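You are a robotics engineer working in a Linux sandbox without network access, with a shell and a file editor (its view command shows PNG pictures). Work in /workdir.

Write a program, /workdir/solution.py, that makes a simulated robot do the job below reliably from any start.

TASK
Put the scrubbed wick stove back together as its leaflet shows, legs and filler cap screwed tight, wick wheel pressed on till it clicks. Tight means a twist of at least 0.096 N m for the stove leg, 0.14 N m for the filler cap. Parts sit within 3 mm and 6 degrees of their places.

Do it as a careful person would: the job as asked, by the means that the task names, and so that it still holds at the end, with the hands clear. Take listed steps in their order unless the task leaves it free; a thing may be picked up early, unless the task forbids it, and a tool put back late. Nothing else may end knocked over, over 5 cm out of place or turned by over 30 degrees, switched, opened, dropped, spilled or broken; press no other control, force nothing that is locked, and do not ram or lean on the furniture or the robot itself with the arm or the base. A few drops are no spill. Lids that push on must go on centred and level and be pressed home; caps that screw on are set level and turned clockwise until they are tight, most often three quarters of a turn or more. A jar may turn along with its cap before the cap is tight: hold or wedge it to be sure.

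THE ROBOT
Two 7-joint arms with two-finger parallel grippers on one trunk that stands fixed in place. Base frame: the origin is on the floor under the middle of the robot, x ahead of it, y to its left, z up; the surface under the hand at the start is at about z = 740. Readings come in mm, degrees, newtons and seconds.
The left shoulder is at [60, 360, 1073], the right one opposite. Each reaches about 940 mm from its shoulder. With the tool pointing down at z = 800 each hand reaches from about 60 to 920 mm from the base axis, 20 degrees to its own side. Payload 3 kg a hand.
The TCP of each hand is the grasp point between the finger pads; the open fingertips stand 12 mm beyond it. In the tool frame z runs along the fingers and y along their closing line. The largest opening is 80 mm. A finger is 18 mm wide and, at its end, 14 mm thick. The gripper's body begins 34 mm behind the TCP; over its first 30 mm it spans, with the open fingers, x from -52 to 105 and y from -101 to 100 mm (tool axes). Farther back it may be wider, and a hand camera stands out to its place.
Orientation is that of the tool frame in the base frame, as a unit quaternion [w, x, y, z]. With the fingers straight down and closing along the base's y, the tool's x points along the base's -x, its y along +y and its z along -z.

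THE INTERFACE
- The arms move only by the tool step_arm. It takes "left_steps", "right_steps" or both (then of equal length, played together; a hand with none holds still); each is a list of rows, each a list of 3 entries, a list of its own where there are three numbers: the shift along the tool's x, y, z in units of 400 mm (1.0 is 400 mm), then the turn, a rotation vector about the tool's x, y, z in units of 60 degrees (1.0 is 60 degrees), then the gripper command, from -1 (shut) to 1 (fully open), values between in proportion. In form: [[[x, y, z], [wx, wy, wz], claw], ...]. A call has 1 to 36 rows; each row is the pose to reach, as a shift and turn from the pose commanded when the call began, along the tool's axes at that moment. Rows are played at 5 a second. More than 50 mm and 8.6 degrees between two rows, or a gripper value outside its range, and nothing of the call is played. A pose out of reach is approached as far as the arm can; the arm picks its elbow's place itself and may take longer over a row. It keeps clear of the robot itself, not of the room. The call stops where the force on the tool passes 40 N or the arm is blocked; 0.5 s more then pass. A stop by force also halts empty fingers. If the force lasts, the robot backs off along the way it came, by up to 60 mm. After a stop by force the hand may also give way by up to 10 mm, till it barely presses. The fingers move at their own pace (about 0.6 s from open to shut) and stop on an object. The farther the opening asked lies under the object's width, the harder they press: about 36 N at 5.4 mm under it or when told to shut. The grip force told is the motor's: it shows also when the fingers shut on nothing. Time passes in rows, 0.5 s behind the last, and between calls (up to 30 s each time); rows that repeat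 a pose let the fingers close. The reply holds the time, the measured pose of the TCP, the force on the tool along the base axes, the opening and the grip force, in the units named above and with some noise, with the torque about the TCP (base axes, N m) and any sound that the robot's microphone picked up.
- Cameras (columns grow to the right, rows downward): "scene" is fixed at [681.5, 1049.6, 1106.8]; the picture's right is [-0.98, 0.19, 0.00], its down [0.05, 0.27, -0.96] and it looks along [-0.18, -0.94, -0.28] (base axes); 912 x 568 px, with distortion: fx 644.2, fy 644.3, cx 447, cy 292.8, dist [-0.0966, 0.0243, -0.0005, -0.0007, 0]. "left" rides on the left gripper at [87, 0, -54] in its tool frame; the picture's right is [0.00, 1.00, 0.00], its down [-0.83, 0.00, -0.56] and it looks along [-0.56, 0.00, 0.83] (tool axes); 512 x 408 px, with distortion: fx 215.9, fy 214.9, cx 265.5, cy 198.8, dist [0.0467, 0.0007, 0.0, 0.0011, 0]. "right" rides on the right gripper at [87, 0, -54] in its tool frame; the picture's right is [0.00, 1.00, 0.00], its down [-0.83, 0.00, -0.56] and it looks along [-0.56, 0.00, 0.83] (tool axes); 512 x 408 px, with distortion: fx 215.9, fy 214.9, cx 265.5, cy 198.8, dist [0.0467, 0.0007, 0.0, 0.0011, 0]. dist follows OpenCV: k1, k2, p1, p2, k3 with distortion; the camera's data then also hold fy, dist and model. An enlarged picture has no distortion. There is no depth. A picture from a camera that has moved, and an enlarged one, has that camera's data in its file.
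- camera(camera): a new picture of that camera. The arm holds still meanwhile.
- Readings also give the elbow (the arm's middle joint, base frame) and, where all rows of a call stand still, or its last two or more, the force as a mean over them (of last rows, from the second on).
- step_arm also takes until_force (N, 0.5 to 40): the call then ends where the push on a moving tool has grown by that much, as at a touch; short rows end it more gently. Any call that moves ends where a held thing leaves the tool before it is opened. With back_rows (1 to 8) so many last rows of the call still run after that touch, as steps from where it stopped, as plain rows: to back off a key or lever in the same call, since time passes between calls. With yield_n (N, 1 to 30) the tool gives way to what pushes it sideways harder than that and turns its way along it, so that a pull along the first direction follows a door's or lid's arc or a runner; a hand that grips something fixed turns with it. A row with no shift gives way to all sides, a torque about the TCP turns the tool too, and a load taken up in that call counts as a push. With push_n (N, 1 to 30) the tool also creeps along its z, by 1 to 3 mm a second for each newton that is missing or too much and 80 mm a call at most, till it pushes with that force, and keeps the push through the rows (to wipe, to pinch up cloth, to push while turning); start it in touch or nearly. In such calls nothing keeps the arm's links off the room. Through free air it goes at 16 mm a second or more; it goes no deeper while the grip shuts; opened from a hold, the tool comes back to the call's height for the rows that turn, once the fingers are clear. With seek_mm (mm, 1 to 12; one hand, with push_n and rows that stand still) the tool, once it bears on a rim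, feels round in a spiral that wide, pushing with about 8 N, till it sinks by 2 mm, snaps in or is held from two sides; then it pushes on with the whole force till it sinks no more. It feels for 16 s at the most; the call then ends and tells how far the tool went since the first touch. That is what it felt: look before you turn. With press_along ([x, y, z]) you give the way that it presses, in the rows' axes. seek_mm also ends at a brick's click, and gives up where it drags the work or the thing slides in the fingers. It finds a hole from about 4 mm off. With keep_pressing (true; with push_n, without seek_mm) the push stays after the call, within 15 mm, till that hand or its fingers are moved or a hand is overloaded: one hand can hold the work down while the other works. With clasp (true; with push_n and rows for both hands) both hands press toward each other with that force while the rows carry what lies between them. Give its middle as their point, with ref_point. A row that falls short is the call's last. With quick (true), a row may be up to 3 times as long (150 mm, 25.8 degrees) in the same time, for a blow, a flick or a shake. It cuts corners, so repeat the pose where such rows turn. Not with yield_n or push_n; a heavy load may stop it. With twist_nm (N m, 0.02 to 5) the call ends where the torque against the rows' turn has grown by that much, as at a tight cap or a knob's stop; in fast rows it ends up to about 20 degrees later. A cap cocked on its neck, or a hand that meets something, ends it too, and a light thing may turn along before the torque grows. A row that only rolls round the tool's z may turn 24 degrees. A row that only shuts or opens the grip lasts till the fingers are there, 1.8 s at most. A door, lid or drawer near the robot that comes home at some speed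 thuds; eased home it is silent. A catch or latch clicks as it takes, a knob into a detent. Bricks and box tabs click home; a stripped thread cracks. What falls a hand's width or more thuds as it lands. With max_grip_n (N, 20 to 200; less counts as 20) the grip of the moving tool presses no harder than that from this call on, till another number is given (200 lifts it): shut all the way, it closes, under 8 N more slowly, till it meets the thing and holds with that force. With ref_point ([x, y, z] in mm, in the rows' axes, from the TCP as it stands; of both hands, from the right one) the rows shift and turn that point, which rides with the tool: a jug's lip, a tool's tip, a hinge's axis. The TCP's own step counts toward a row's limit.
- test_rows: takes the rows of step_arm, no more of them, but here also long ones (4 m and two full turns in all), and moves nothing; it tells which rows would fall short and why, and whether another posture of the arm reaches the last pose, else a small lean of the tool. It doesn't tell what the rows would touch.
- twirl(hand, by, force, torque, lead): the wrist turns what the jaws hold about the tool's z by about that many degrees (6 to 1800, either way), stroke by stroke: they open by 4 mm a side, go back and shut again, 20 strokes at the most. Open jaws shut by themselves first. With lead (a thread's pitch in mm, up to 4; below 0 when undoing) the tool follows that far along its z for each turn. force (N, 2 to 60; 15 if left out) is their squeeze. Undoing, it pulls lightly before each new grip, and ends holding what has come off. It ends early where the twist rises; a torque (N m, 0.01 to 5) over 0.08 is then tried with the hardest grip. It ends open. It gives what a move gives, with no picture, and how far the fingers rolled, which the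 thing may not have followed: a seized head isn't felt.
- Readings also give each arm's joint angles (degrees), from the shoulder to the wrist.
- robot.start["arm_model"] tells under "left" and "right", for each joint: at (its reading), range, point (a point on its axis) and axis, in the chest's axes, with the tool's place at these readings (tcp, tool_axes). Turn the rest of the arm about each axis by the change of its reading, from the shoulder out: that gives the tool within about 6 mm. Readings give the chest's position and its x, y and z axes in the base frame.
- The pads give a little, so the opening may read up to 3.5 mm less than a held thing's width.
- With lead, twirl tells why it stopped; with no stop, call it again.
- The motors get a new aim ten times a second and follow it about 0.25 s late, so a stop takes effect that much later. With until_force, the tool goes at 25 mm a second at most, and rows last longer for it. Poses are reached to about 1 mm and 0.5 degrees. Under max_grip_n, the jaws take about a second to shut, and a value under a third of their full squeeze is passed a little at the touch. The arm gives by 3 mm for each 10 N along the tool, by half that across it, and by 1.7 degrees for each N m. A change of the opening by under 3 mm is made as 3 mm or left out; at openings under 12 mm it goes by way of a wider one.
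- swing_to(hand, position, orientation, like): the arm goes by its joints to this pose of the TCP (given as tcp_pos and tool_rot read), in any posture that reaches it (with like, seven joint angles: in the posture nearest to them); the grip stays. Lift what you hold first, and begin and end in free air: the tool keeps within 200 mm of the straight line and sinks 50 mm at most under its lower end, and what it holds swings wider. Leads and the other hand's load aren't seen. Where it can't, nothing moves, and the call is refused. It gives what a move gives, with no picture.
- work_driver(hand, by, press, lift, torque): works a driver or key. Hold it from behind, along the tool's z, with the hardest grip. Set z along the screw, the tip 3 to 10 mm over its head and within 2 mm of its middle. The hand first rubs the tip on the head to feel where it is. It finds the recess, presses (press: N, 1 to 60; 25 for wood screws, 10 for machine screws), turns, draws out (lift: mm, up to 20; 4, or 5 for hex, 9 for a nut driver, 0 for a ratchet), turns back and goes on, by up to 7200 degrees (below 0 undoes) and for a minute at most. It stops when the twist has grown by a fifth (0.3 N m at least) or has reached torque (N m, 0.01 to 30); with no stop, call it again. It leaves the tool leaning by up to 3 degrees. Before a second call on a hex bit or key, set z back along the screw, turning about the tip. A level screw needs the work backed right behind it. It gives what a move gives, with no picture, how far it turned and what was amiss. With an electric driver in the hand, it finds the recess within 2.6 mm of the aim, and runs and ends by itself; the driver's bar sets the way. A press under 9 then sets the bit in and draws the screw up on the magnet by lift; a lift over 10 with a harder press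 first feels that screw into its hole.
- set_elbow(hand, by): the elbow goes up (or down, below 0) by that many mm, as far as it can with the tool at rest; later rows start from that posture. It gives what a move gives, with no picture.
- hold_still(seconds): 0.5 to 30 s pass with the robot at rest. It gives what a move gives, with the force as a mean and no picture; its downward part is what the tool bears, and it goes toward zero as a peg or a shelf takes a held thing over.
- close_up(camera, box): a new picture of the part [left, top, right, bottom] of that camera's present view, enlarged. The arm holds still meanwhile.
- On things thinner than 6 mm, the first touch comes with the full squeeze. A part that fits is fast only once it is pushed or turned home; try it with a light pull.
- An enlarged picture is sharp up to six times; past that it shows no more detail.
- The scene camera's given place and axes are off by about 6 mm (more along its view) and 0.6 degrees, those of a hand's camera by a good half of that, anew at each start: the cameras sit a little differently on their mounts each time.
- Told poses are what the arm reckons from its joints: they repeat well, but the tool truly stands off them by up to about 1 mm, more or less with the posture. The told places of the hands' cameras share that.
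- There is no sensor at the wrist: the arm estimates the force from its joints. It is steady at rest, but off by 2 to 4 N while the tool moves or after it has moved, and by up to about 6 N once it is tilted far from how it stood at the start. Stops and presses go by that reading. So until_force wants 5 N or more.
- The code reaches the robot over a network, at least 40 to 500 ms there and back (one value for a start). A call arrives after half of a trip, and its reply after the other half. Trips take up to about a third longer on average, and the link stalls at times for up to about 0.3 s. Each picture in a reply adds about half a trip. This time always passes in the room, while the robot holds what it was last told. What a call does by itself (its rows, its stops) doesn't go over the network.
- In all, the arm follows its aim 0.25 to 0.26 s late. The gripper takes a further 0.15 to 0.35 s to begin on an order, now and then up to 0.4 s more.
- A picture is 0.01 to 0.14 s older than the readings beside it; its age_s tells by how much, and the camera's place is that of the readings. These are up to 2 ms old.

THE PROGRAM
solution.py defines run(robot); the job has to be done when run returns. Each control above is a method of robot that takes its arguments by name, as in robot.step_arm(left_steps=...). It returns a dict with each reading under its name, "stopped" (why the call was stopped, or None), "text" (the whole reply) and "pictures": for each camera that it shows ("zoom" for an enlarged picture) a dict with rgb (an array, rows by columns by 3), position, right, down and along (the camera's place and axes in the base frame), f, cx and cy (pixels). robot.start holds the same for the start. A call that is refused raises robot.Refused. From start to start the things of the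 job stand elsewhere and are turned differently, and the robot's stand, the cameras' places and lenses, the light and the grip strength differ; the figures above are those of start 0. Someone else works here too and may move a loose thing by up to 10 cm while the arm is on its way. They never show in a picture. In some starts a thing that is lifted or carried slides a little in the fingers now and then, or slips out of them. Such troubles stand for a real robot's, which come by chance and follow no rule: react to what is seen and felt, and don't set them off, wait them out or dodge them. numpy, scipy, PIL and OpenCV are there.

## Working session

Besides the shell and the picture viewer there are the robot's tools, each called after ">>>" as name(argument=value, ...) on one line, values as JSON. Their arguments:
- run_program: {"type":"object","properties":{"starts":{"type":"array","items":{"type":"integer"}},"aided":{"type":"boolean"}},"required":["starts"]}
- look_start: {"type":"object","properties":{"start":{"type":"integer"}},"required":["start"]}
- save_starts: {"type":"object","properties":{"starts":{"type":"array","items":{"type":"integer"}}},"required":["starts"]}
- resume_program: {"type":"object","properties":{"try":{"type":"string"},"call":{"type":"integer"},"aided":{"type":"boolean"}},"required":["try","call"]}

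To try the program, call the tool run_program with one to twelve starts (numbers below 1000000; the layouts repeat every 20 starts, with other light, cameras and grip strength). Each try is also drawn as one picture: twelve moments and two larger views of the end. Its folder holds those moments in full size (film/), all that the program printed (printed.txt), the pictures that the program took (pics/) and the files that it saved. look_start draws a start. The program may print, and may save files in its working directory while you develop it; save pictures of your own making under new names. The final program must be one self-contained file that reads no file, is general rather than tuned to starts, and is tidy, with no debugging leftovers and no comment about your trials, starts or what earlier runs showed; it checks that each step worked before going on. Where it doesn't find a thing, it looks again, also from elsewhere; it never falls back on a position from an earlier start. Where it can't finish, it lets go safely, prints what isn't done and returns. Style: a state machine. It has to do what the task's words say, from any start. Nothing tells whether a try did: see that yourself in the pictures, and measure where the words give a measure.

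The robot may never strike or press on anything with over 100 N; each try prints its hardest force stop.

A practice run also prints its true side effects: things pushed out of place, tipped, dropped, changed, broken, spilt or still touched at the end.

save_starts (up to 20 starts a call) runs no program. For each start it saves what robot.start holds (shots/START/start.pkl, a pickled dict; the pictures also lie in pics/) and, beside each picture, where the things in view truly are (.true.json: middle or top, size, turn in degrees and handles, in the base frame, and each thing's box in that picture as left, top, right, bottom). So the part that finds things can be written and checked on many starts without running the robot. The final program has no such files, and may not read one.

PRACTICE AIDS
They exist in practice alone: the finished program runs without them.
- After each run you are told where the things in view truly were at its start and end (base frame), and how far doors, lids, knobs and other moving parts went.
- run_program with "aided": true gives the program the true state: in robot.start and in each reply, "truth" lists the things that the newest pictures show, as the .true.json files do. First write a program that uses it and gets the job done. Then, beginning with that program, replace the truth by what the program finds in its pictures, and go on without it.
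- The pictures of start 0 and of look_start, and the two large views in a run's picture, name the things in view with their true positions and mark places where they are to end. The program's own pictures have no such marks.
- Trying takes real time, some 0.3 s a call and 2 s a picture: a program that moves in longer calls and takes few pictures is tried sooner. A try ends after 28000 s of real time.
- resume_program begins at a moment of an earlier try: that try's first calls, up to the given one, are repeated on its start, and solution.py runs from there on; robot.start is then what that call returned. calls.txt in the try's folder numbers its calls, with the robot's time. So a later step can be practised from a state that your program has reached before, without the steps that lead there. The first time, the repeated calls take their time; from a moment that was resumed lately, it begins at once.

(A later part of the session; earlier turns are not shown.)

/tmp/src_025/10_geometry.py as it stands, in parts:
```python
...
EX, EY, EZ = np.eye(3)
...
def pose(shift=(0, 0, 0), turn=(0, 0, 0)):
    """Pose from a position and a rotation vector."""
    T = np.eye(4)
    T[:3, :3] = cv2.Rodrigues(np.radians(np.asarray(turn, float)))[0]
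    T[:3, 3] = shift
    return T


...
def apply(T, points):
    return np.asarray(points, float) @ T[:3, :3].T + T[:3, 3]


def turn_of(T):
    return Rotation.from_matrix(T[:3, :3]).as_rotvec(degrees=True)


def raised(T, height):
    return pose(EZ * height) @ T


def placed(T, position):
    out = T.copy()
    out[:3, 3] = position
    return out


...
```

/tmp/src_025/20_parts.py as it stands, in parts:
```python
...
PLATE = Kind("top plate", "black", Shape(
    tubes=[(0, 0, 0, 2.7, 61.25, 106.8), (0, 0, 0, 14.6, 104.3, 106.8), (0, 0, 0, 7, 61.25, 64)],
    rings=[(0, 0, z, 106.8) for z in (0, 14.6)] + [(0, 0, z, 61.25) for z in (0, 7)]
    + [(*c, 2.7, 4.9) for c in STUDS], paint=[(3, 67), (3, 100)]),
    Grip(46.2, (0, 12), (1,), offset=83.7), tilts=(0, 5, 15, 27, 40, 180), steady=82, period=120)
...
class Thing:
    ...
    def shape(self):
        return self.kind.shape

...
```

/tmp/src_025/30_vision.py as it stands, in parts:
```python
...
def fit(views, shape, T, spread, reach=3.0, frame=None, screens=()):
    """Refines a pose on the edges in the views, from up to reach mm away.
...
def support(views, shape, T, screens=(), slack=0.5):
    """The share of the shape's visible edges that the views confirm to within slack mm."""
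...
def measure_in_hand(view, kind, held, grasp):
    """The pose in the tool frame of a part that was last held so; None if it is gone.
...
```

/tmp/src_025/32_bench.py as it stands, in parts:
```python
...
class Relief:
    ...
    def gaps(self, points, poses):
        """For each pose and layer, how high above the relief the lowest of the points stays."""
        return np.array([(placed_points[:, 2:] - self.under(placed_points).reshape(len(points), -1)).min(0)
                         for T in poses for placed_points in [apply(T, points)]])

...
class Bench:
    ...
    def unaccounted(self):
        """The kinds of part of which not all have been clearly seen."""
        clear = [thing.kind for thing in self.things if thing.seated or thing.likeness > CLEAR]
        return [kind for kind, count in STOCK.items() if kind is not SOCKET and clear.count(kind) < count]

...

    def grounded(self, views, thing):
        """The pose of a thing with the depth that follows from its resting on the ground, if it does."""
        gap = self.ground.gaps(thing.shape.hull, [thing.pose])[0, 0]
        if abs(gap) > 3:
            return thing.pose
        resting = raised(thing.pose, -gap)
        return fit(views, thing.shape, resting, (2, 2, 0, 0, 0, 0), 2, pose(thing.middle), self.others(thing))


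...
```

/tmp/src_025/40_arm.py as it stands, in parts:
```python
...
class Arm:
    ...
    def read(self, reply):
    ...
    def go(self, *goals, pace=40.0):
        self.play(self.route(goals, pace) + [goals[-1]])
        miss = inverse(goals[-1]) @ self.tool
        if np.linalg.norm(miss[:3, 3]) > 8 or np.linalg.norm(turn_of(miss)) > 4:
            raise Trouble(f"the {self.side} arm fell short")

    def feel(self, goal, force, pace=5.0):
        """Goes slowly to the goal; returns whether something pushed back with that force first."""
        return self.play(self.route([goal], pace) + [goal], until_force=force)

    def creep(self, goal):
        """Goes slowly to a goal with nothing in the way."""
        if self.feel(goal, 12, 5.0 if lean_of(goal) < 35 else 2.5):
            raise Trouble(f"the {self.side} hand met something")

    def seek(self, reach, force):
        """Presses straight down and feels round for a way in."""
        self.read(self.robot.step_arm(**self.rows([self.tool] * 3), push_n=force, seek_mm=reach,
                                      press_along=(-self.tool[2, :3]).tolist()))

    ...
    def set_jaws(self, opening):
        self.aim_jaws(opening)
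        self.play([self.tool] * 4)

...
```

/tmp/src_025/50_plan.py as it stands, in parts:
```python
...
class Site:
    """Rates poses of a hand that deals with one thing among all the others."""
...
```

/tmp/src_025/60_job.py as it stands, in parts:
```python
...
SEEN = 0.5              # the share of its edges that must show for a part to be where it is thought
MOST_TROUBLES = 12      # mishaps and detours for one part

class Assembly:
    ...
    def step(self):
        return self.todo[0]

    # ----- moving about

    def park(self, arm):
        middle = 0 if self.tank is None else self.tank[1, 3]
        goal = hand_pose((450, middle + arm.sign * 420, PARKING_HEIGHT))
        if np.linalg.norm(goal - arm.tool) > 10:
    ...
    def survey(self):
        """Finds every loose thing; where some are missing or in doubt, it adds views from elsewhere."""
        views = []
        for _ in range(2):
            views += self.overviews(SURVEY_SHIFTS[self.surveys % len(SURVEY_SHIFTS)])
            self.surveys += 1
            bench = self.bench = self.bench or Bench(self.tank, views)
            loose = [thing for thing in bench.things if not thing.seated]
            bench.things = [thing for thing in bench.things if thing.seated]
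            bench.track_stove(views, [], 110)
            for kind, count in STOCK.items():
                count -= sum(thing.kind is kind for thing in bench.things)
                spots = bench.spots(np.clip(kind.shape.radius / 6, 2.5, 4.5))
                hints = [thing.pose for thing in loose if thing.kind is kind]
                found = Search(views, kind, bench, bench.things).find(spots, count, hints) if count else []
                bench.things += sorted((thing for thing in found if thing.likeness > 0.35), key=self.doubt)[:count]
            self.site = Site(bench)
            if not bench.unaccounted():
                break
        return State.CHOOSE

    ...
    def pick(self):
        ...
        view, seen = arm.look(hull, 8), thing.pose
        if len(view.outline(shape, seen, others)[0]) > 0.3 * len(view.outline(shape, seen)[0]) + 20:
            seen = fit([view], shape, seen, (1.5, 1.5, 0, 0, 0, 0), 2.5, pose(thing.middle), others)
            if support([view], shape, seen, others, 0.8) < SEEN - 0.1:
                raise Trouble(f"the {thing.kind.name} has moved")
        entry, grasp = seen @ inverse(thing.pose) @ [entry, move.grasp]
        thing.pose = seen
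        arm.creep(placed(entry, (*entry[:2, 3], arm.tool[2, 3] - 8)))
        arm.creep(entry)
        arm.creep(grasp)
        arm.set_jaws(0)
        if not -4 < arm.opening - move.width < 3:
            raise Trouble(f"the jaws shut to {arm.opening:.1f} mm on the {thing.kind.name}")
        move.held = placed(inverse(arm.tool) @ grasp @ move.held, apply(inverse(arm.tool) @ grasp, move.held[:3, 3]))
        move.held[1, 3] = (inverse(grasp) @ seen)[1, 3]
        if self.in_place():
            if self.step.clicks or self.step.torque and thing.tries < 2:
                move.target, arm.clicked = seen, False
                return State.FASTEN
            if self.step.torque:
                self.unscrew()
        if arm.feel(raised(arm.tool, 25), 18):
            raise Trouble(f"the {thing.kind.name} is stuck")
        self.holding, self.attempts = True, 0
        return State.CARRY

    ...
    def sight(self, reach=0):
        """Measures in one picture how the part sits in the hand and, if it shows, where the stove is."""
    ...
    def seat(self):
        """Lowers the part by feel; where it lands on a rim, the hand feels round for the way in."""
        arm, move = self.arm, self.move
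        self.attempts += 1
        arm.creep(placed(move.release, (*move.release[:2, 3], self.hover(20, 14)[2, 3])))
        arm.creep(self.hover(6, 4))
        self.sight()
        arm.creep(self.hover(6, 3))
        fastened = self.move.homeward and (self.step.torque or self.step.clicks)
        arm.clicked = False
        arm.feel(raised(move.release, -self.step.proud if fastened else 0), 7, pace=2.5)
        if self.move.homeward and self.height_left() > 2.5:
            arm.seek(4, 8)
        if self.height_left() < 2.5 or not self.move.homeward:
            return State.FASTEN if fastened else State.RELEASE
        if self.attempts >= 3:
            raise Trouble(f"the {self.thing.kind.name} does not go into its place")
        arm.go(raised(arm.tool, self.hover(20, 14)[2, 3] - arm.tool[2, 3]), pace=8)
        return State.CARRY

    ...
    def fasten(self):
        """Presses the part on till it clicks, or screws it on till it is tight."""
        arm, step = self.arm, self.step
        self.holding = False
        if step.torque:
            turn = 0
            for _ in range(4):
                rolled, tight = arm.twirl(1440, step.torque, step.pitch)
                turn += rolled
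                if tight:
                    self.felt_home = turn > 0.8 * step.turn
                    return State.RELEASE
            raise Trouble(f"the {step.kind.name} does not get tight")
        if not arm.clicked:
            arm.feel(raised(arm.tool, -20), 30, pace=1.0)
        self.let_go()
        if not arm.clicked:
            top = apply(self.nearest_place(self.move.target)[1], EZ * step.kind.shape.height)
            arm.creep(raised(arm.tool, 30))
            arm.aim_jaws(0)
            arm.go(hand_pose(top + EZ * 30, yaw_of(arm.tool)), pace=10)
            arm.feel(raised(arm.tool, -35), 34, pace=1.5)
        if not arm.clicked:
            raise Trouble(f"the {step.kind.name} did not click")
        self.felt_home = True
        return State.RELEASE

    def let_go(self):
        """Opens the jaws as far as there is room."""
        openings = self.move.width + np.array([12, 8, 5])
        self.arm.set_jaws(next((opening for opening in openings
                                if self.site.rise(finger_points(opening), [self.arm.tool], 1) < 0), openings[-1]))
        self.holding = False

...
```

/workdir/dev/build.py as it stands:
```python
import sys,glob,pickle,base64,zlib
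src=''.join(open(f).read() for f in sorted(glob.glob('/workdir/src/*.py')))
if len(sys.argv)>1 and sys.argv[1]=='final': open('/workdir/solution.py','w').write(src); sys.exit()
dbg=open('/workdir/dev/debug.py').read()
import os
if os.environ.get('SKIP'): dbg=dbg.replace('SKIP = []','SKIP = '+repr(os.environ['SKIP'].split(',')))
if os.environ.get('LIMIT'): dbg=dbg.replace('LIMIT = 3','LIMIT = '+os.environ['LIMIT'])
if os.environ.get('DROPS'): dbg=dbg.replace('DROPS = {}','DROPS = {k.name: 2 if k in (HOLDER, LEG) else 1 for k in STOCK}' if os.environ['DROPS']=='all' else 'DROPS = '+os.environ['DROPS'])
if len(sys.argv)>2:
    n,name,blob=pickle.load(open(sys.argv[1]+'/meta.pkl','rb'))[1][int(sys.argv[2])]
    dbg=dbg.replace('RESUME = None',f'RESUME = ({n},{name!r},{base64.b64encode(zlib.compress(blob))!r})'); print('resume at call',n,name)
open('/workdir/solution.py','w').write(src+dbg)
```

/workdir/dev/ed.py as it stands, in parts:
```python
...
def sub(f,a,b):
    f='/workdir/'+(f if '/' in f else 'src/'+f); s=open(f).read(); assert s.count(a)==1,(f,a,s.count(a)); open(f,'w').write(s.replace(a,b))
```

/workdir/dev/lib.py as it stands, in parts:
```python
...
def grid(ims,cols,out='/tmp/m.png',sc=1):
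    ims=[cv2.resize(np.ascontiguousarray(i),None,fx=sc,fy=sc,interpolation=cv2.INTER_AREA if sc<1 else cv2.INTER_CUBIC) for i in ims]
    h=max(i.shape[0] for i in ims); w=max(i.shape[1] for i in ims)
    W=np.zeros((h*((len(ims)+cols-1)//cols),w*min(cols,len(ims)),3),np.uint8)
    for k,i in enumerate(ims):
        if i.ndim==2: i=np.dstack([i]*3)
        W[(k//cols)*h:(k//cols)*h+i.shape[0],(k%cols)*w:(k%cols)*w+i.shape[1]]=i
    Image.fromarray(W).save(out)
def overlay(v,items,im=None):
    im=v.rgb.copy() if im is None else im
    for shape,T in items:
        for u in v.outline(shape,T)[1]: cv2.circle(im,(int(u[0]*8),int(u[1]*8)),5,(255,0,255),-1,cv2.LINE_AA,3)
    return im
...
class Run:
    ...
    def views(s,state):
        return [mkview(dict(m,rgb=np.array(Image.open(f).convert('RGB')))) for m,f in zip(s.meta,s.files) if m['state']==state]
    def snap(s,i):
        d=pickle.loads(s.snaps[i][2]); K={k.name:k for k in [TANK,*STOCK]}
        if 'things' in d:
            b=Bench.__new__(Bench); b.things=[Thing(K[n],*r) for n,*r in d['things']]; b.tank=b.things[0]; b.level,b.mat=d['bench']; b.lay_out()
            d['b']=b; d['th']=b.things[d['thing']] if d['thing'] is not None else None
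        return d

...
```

```bash
cd /workdir && cat > /tmp/a.py <<'E'
exec(open('/workdir/dev/lib.py').read())
R=Run('025_start217')
ims=[]
for s in (152,153,154,156,158,166):
    d=R.snap(s+1); 
    for v in R.views(s):
        T=v.tool@d['move']['held'] if s!=152 else d['th'].pose
        ims.append(overlay(v,[(PLATE.shape,T)]))
grid(ims,3)
E
python /tmp/a.py; awk '$1>=596 && $1<=612' runs/025_start217/all.txt | cut -c1-260; grep -n "def measure_in_hand" -A32 src/30_vision.py
```

```text
597 step_arm left 3 {'until_force': 12} t 1532.6 real 2749 [679.6, 399.3, 783.9] [0.3, 0.0, 3.7] [0.08, -0.11, -0.02] 56.0 [-4.6, 37.8, 0.9, 109.9, -0.8, 32.6, -92.1] None
598 step_arm left 6 {'until_force': 12} t 1534.5 real 2751 [679.6, 399.9, 763.6] [0.6, 3.7, 2.3] [-0.45, -0.07, 0.06] 56.0 [-4.3, 40.4, 0.7, 109.3, -1.3, 30.2, -91.7] None
599 step_arm left 2 {'until_force': 12} t 1535.6 real 2752 [679.6, 399.8, 763.7] [0.5, 3.7, 2.3] [-0.46, -0.07, 0.06] 56.0 [-4.3, 40.4, 0.7, 109.3, -1.3, 30.2, -91.7] None
600 step_arm left 4 {} t 1537.5 real 2759 [679.6, 399.9, 763.7] [0.3, 3.3, 2.9] [-0.42, 0.12, 0.15] 46.8 [-4.3, 40.4, 0.7, 109.4, -1.2, 30.1, -91.7] None
601 step_arm left 7 {'until_force': 18} t 1539.6 real 2765 [679.4, 399.7, 788.5] [2.3, 1.8, -3.0] [-0.15, 0.36, -0.15] 46.8 [-4.6, 37.1, 1.0, 110.4, -1.2, 32.4, -91.8] None
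602 step_arm left 25 {} t 1545.4 real 2774 [547.7, -68.7, 984.7] [1.1, -0.6, -0.3] [0.07, 0.23, -0.03] 46.0 [36.8, 22.2, 5.0, 101.3, -2.2, 56.7, 2.9] None
603 step_arm left 3 {'until_force': 12} t 1546.7 real 2776 [549.1, -69.4, 975.9] [1.3, -0.5, 1.4] [0.1, 0.24, 0.06] 46.0 [37.0, 23.2, 4.8, 101.0, -2.5, 56.3, 3.6] None
605 step_arm left 2 {'until_force': 12} t 1549.2 real 2781 [548.9, -69.2, 976.3] [1.6, -1.2, 1.0] [0.08, 0.23, 0.05] 46.0 [36.6, 22.7, 5.1, 102.0, -1.9, 54.8, 2.7] None
606 step_arm left 4 {'until_force': 12} t 1550.7 real 2785 [548.9, -69.6, 967.1] [2.5, -2.9, 4.5] [0.22, 0.01, 0.28] 46.0 [37.0, 23.3, 4.8, 102.6, -2.9, 53.5, 3.5] None
608 step_arm left 2 {'until_force': 12} t 1552.4 real 2794 [548.2, -69.2, 964.3] [0.0, -2.0, 4.4] [0.3, -0.21, 0.41] 46.4 [36.8, 23.5, 5.0, 102.8, -2.5, 53.2, 2.9] None
609 step_arm left 7 {'until_force': 7} t 1554.0 real 2802 [547.9, -69.5, 962.1] [-1.1, -2.2, -0.5] [0.08, -0.05, 0.0] 46.4 [36.6, 23.6, 5.2, 102.9, -2.2, 53.0, 2.6] stopped in row 4 (left hand): the force on the tool changed by as much as was asked; the comman
610 step_arm left 3 {'push_n': 8, 'seek_mm': 4, 'press_along': [0.01, 0.0, 1.0]} t 1564.8 real 2857 [550.2, -71.2, 950.9] [1.7, 0.7, 1.4] [-0.3, 0.22, 0.15] 46.4 [38.5, 25.4, 3.9, 101.5, -5.8, 53.7, 7.4] stopped in row 3 (left hand): it sank and bears again, o
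611 step_arm left 5 {} t 1566.5 real 2862 [550.1, -71.1, 975.4] [1.6, 0.2, -2.8] [-0.21, 0.36, -0.13] 46.4 [38.4, 23.6, 4.1, 100.5, -5.6, 56.6, 7.2] None
612 step_arm left 3 {} t 1567.8 real 2864 [549.2, -69.2, 984.9] [-0.1, -1.1, -2.0] [0.0, 0.05, -0.02] 46.4 [36.3, 22.0, 5.5, 101.8, -2.0, 55.5, 2.4] None
221:def measure_in_hand(view, kind, held, grasp):
222-    """The pose in the tool frame of a part that was last held so; None if it is gone.
223-
224-    It may have slid downward, as the hand stands now or as it stood at the grasp.
225-    """
226-    twist = 1.5 if kind.period or kind.grip.offset else 0
227-
228-    def attempt(start):
229-        T = fit([view], kind.shape, view.tool @ start, (1.0, 0.5, 0.8, 1.5, 1.5, twist), 2.5, view.tool)
230-        return support([view], kind.shape, T), inverse(view.tool) @ T
231-
232-    share, best = attempt(held)
233-    if share < 0.8:
234-        slides = [pose(-T[2, :3] * (1, 0, 1) * slip) for T in (view.tool, grasp) for slip in (3, 6, 9, 12)]
235-        slid = max((attempt(T @ held) for T in slides), key=lambda result: result[0])
236-        if slid[0] > share + 0.12:
237-            share, best = slid
238-    return best if share > 0.35 else None
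239-
240-
241-def slide(view, shape, T, reach, screens=()):
242-    """The level shift of T, within reach mm, that lays its outline best on the picture's edges."""
243-    own, pixels, normals = view.outline(shape, T, screens)
244-    if len(own) < 20:
245-        return T, 0.0
246-    keep = slice(None, None, max(1, len(own) // 150))
247-    points, normals = apply(T, own[keep]), normals[keep]
248-    step = max(1.5 / view.pixels_per_mm(points.mean(0)), reach / 30)
249-    blurred = cv2.GaussianBlur(view.smooth, (0, 0), 0.5 * step * view.pixels_per_mm(points.mean(0)))
250-    line = np.arange(-reach, reach + step / 2, step)
251-    shifts = np.array([(x, y, 0) for x in line for y in line])
252-    pixels = view.project(points + shifts[:, None])
253-    contrast = np.linalg.norm(view.sample(blurred, pixels + normals) - view.sample(blurred, pixels - normals), axis=2)
```

View /tmp/m.png

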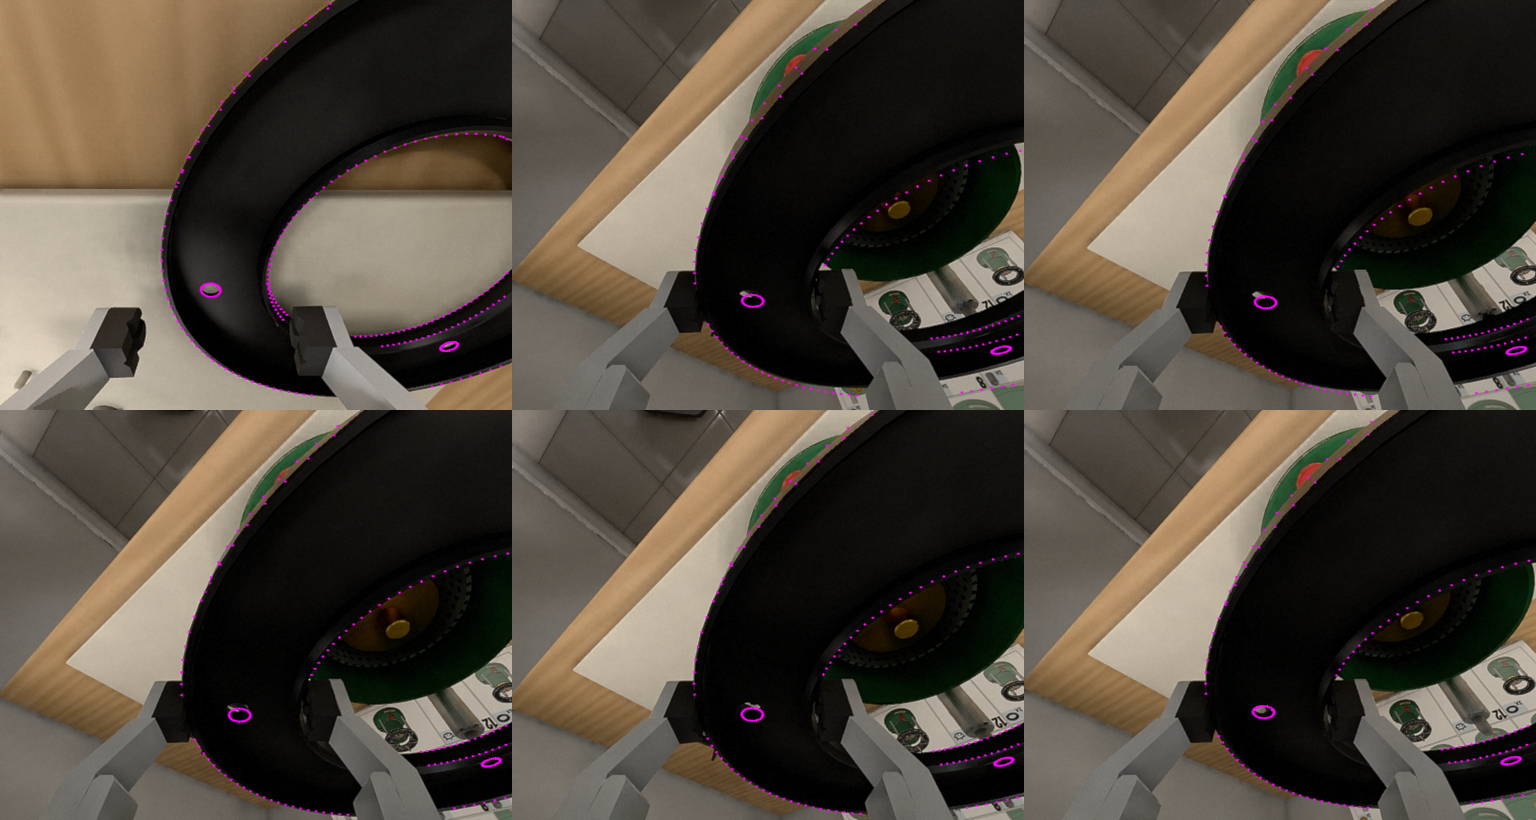

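```bash
cd /workdir && cat > /tmp/a.py <<'E'
exec(open('/workdir/dev/lib.py').read())
R=Run('025_start217')
d0=R.snap(153); held=d0['move']['held']
rng=np.random.default_rng(0)
ims=[]
for s in (153,154,156,160):
    v=R.views(s)[0]; res=[]
    for k in range(150):
        D=pose(rng.normal(0,(5,0.5,4)),rng.normal(0,(2,4,3)))
        T=fit([v],PLATE.shape,v.tool@D@held,(2,1,2,3,3,3),3,v.tool)
        T=fit([v],PLATE.shape,T,(1,.5,1,1.5,1.5,1.5),2.5,v.tool)
        res.append((support([v],PLATE.shape,T),T))
    res.sort(key=lambda r:-r[0])
    for sh,T in res[:4]:
        D=inverse(v.tool)@T@inverse(held); print(s,'%.2f'%sh,D[:3,3],turn_of(D))
    ims.append(overlay(v,[(PLATE.shape,res[0][1])]))
grid(ims,2)
E
time python /tmp/a.py; sed -n 150,220p src/30_vision.py; grep -h "in hand" runs/025*/log.txt | awk '{print $NF}' | sort -n | head -30 | tr '\n' ' '
```

```text
153 0.71 [ 0.93 -0.04  1.54] [2.76 0.45 0.22]
153 0.70 [-0.48 -0.17  1.72] [ 2.69  0.46 -0.62]
153 0.65 [-0.75 -0.84  3.37] [2.4  0.43 2.4 ]
153 0.65 [ 4.56 -0.53  2.82] [2.42 0.01 3.5 ]
154 0.76 [3.57 0.22 0.07] [2.34 0.9  1.74]
154 0.70 [-2.64  0.07  1.21] [ 2.28  0.11 -2.4 ]
154 0.70 [-2.27 -0.01  1.23] [ 2.28  0.12 -2.08]
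154 0.69 [-2.98  0.01  1.29] [ 2.26  0.11 -2.58]
156 0.73 [-2.04 -0.2  -0.05] [ 0.84 -2.81 -2.42]
156 0.72 [ 2.24 -0.95  0.86] [ 0.45 -2.7   1.53]
156 0.71 [-2.89 -0.34  0.13] [ 0.77 -2.82 -2.83]
156 0.70 [ 1.33  0.01 -1.22] [ 0.96 -1.94 -0.32]
160 0.65 [ 0.34 -0.47  3.36] [ 3.56 -1.86  2.28]
160 0.63 [3.43 0.11 1.64] [ 2.56 -1.78  1.57]
160 0.63 [-2.63 -0.15  3.05] [ 3.79 -1.96  0.14]
160 0.60 [ 3.8  -0.97  1.93] [ 3.77 -2.65 -1.01]
def match_edges(view, shape, T, reach, screens=()):
    """For each model edge point, the picture's edge within reach pixels along its normal."""
    own, pixels, normals = view.outline(shape, T, screens)
    if len(own) == 0:
        return own, pixels, normals, np.zeros(0), np.zeros(0)
    steps = np.arange(-reach - 1, reach + 1.01, 0.5)
    across = pixels[:, None] + normals[:, None] * steps[:, None]
    along = (normals[:, ::-1] * (-1, 1))[:, None]
    profile = sum(view.sample(view.smooth, across + k * along) for k in (-1.5, 0, 1.5)) / 3
    slope = np.linalg.norm(profile[:, 2:] - profile[:, :-2], axis=2)
    peak = (slope[:, 1:-1] >= slope[:, 2:]) & (slope[:, 1:-1] > slope[:, :-2])
    merit = peak * np.sqrt(slope[:, 1:-1]) * np.exp(-0.5 * (steps[2:-2] / (0.6 * reach)) ** 2)
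    best, rows = merit.argmax(1) + 1, np.arange(len(own))
    before, strength, after = slope[rows, best - 1], slope[rows, best], slope[rows, best + 1]
    fraction = np.clip(0.5 * (before - after) / np.minimum(before - 2 * strength + after, -1e-6), -0.5, 0.5)
    offset = steps[best + 1] + 0.5 * fraction
    return own, pixels + normals * offset[:, None], normals, offset, strength * (merit.max(1) > 0)


def edge_equations(view, T, match, tolerance):
    """Misses in pixels, their weights, the points, and how the misses grow as the points move."""
    own, found, normals, _, strength = match
    points = apply(T, own)
    q = apply(inverse(view.camera), points)
    miss = ((view.project(points) - found) * normals).sum(1)
    slope = np.column_stack([normals, -(normals * q[:, :2]).sum(1) / q[:, 2]]) * view.focal / q[:, 2:]
    weight = np.clip((strength - 1.5) / 5, 0, 1) / (1 + (miss / tolerance) ** 2)
    return miss, weight, points, slope @ view.camera[:3, :3].T


def twist_columns(points, slope, frame):
    """Derivatives of the misses by a shift along and a turn about the axes of a frame."""
    R = frame[:3, :3]
    return np.hstack([slope @ R, np.radians(np.cross(points - frame[:3, 3], slope) @ R)])


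def fit(views, shape, T, spread, reach=3.0, frame=None, screens=()):
    """Refines a pose on the edges in the views, from up to reach mm away.

    spread tells how far the pose may be off: along, then about the axes of the frame.
    """
    middle = apply(T, shape.middle)
    frame = placed(T, middle) if frame is None else frame
    prior = np.diag(1 / np.maximum(spread, 1e-3) ** 2)
    twist, start = np.zeros(6), T
    scale = [view.pixels_per_mm(middle) for view in views]
    for share in (1, 0.7, 0.5, 0.3, 0.15, 0):
        reaches = [np.clip(share * reach * s, 2, 30) for s in scale]
        matches = [match_edges(view, shape, T, r, screens) for view, r in zip(views, reaches)]
        for _ in range(3):
            H, g = prior.copy(), prior @ twist
            for view, match, r in zip(views, matches, reaches):
                miss, weight, points, slope = edge_equations(view, T, match, max(0.6, r / 4))
                J = twist_columns(points, slope, frame)
                H += 0.2 * (J.T * weight) @ J
                g += 0.2 * (J.T * weight) @ miss
            twist -= np.linalg.solve(H, g)
            T = frame @ pose(twist[:3], twist[3:]) @ inverse(frame) @ start
    return pose(T[:3, 3], turn_of(T))


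def support(views, shape, T, screens=(), slack=0.5):
    """The share of the shape's visible edges that the views confirm to within slack mm."""
    votes = []
    for view in views:
        pixels = max(1.3, slack * view.pixels_per_mm(apply(T, shape.middle)))
        *_, offset, strength = match_edges(view, shape, T, 2 * pixels, screens)
        votes += list(np.clip((strength - 1.5) / 3, 0, 1) * (abs(offset) < pixels))
    return np.mean(votes) if len(votes) >= 20 else 0.0


0.36 0.39 0.40 0.42 0.47 0.49 0.49 0.53 0.53 0.53 0.54 0.55 0.57 0.58 0.58 0.58 0.59 0.60 0.61 0.61 0.63 0.63 0.64 0.64 0.64 0.65 0.65 0.65 0.65 0.66 
real	0m14.672s
user	0m14.583s
sys	0m0.156s
```

```bash
cd /workdir && cat dev/ed.py; cat > /tmp/e.py <<'E'
exec(open('/workdir/dev/ed.py').read())
sub('60_job.py','''            self.site = Site(bench)
            if not bench.unaccounted():''','''            bench.lift_sunken()
            self.site = Site(bench)
            if not bench.unaccounted():''')
sub('32_bench.py','''    def grounded(self, views, thing):''','''    def lift_sunken(self):
        """Sets the loose things on the ground that far views have placed a little into it."""
        for thing in self.things:
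            gap = self.ground.gaps(thing.shape.hull, [thing.pose])[0, 0]
            if -4 < gap < 0 and not thing.seated:
                thing.pose = raised(thing.pose, -gap)

    def grounded(self, views, thing):''')
sub('60_job.py','''        arm.creep(entry)
        arm.creep(grasp)
        arm.set_jaws(0)
''','''        free = arm.force[2]
        arm.creep(entry)
        arm.creep(grasp)
        if arm.force[2] > free + 5:
            arm.go(raised(arm.tool, GIVE * (arm.force[2] - free) + 0.5))
        arm.set_jaws(0)
''')
sub('60_job.py','''        move.held = placed(inverse(arm.tool) @ grasp @ move.held, apply(inverse(arm.tool) @ grasp, move.held[:3, 3]))
''','''        move.held = inverse(arm.tool) @ grasp @ move.held
''')
sub('60_job.py','''                move.target, arm.clicked = seen, False
''','''                move.target = seen
''')
sub('60_job.py','''        arm.clicked = False
        arm.feel(raised(move.release''','''        arm.feel(raised(move.release''')
sub('60_job.py','''            arm.seek(4, 8)
''','''            arm.seek(4, 8)
            self.sight()
''')
sub('60_job.py','''        if not arm.clicked:
            arm.feel(raised(arm.tool, -20), 30, pace=1.0)
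        self.let_go()
        if not arm.clicked:
''','''        if not self.clicked:
            arm.feel(raised(arm.tool, -32), 30, pace=1.0)
        self.let_go()
        if not self.clicked:
''')
sub('60_job.py','''        if not arm.clicked:
            raise''','''        if not self.clicked:
            raise''')
sub('60_job.py','''        return self.todo[0]
''','''        return self.todo[0]

    @property
    def clicked(self):
        """Whether the wheel, the one part that snaps on, has been heard to."""
        return any(arm.clicked for arm in self.arms)
''')
sub('60_job.py','''MOST_TROUBLES = 12 ''','''GIVE = 0.3              # mm by which the arm gives along the tool for each newton
MOST_TROUBLES = 12 ''')
sub('30_vision.py','''    It may have slid downward, as the hand stands now or as it stood at the grasp.
''','''    It may have slid downward, as the hand stands now or as it stood at the grasp; a ring may droop.
''')
sub('30_vision.py','''        slid = max(''','''        slides += [pose(turn=axis * angle) for axis in (EX, EY) for angle in (-3, 3) if kind.grip.offset]
        slid = max(''')
E
python /tmp/e.py; cat > /tmp/a.py <<'E'
exec(open('/workdir/dev/lib.py').read())
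import os
R=Run('025_start217')
d0=R.snap(153); held=d0['move']['held']; h=held
for s in (153,154,155,156,157,158,160,161):
    v=R.views(s)[0]
    h=measure_in_hand(v,PLATE,h,d0['move']['grasp']); D=h@inverse(held)
    print(s,'%.2f'%support([v],PLATE.shape,v.tool@h),D[:3,3],turn_of(D))
# regression: all in-hand views of rings
for r in sorted(glob.glob('/workdir/runs/025_*')):
    R=Run(os.path.basename(r))
    for i,s in enumerate(R.snaps[:-1]):
        if s[1] in('CARRY','SEAT'):
            d=R.snap(i)
            if not d['th'].kind.grip.offset or not R.views(i): continue
            v=R.views(i)[0]; old=R.snap(i+1)['move']['held']
            h=measure_in_hand(v,d['th'].kind,d['move']['held'],d['move']['grasp'])
            if h is None or np.abs(h-old).max()>0.3: print(r[-3:],i,d['th'].kind.name,None if h is None else ((h-old)[:3,3],turn_of(h@inverse(old)),support([v],d['th'].shape,v.tool@h),support([v],d['th'].shape,v.tool@old)))
E
time python /tmp/a.py
```

```text
import os
def sub(f,a,b):
    f='/workdir/'+(f if '/' in f else 'src/'+f); s=open(f).read(); assert s.count(a)==1,(f,a,s.count(a)); open(f,'w').write(s.replace(a,b))
153 0.68 [-0.06  0.08  0.73] [ 2.91  0.89 -0.63]
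154 0.70 [-0.2   0.12  1.03] [ 2.36  0.13 -0.81]
155 0.45 [ 0.11 -0.01  1.09] [ 2.56 -0.18 -0.56]
156 0.48 [ 0.53 -0.05  1.04] [ 2.1   0.29 -0.91]
157 0.46 [0.69 0.02 0.89] [ 1.8   1.4  -0.84]
158 0.45 [ 0.56 -0.13  0.42] [ 2.18  1.22 -0.8 ]
160 0.65 [0.38 0.22 0.93] [ 3.92 -1.23 -0.57]
161 0.71 [0.07 0.41 0.97] [ 2.46 -0.79 -1.04]
214 158 top plate (array([ 0.16, -0.14,  1.09]), array([ 0.86,  0.25, -0.06]), np.float32(0.8355732), np.float32(0.5717213))
217 153 top plate (array([-0.06, -0.87,  5.35]), array([ 3.28,  0.16, -0.07]), np.float32(0.67964596), np.float32(0.3949807))
217 154 top plate (array([-0.51, -0.79,  4.49]), array([ 2.84, -0.18,  0.37]), np.float32(0.70580375), np.float32(0.39657405))
217 155 top plate (array([-0.7 , -0.35,  0.32]), array([ 0.86, -1.18, -0.1 ]), np.float32(0.7468598), np.float32(0.58283323))
217 160 top plate (array([-0.45, -0.64,  4.93]), array([ 2.68, -0.76, -0.05]), np.float32(0.51989204), np.float32(0.361423))
217 161 top plate (array([ 1.3 ,  0.3 , -1.91]), array([ 0.68,  1.33, -1.25]), np.float32(0.7084518), np.float32(0.65671885))
real	0m23.983s
user	0m22.184s
sys	0m1.772s
```

```bash
cd /workdir && cat > /tmp/e.py <<'E'
exec(open('/workdir/dev/ed.py').read())
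sub('60_job.py','''            arm.seek(4, 8)
            self.sight()
''','''            arm.seek(4, 8)
            if self.thing.kind.grip.offset:
                self.sight()
''')
E
python /tmp/e.py && LIMIT=9 python dev/build.py && python -c "import ast;ast.parse(open('solution.py').read())"
```

```text
(no output)
```

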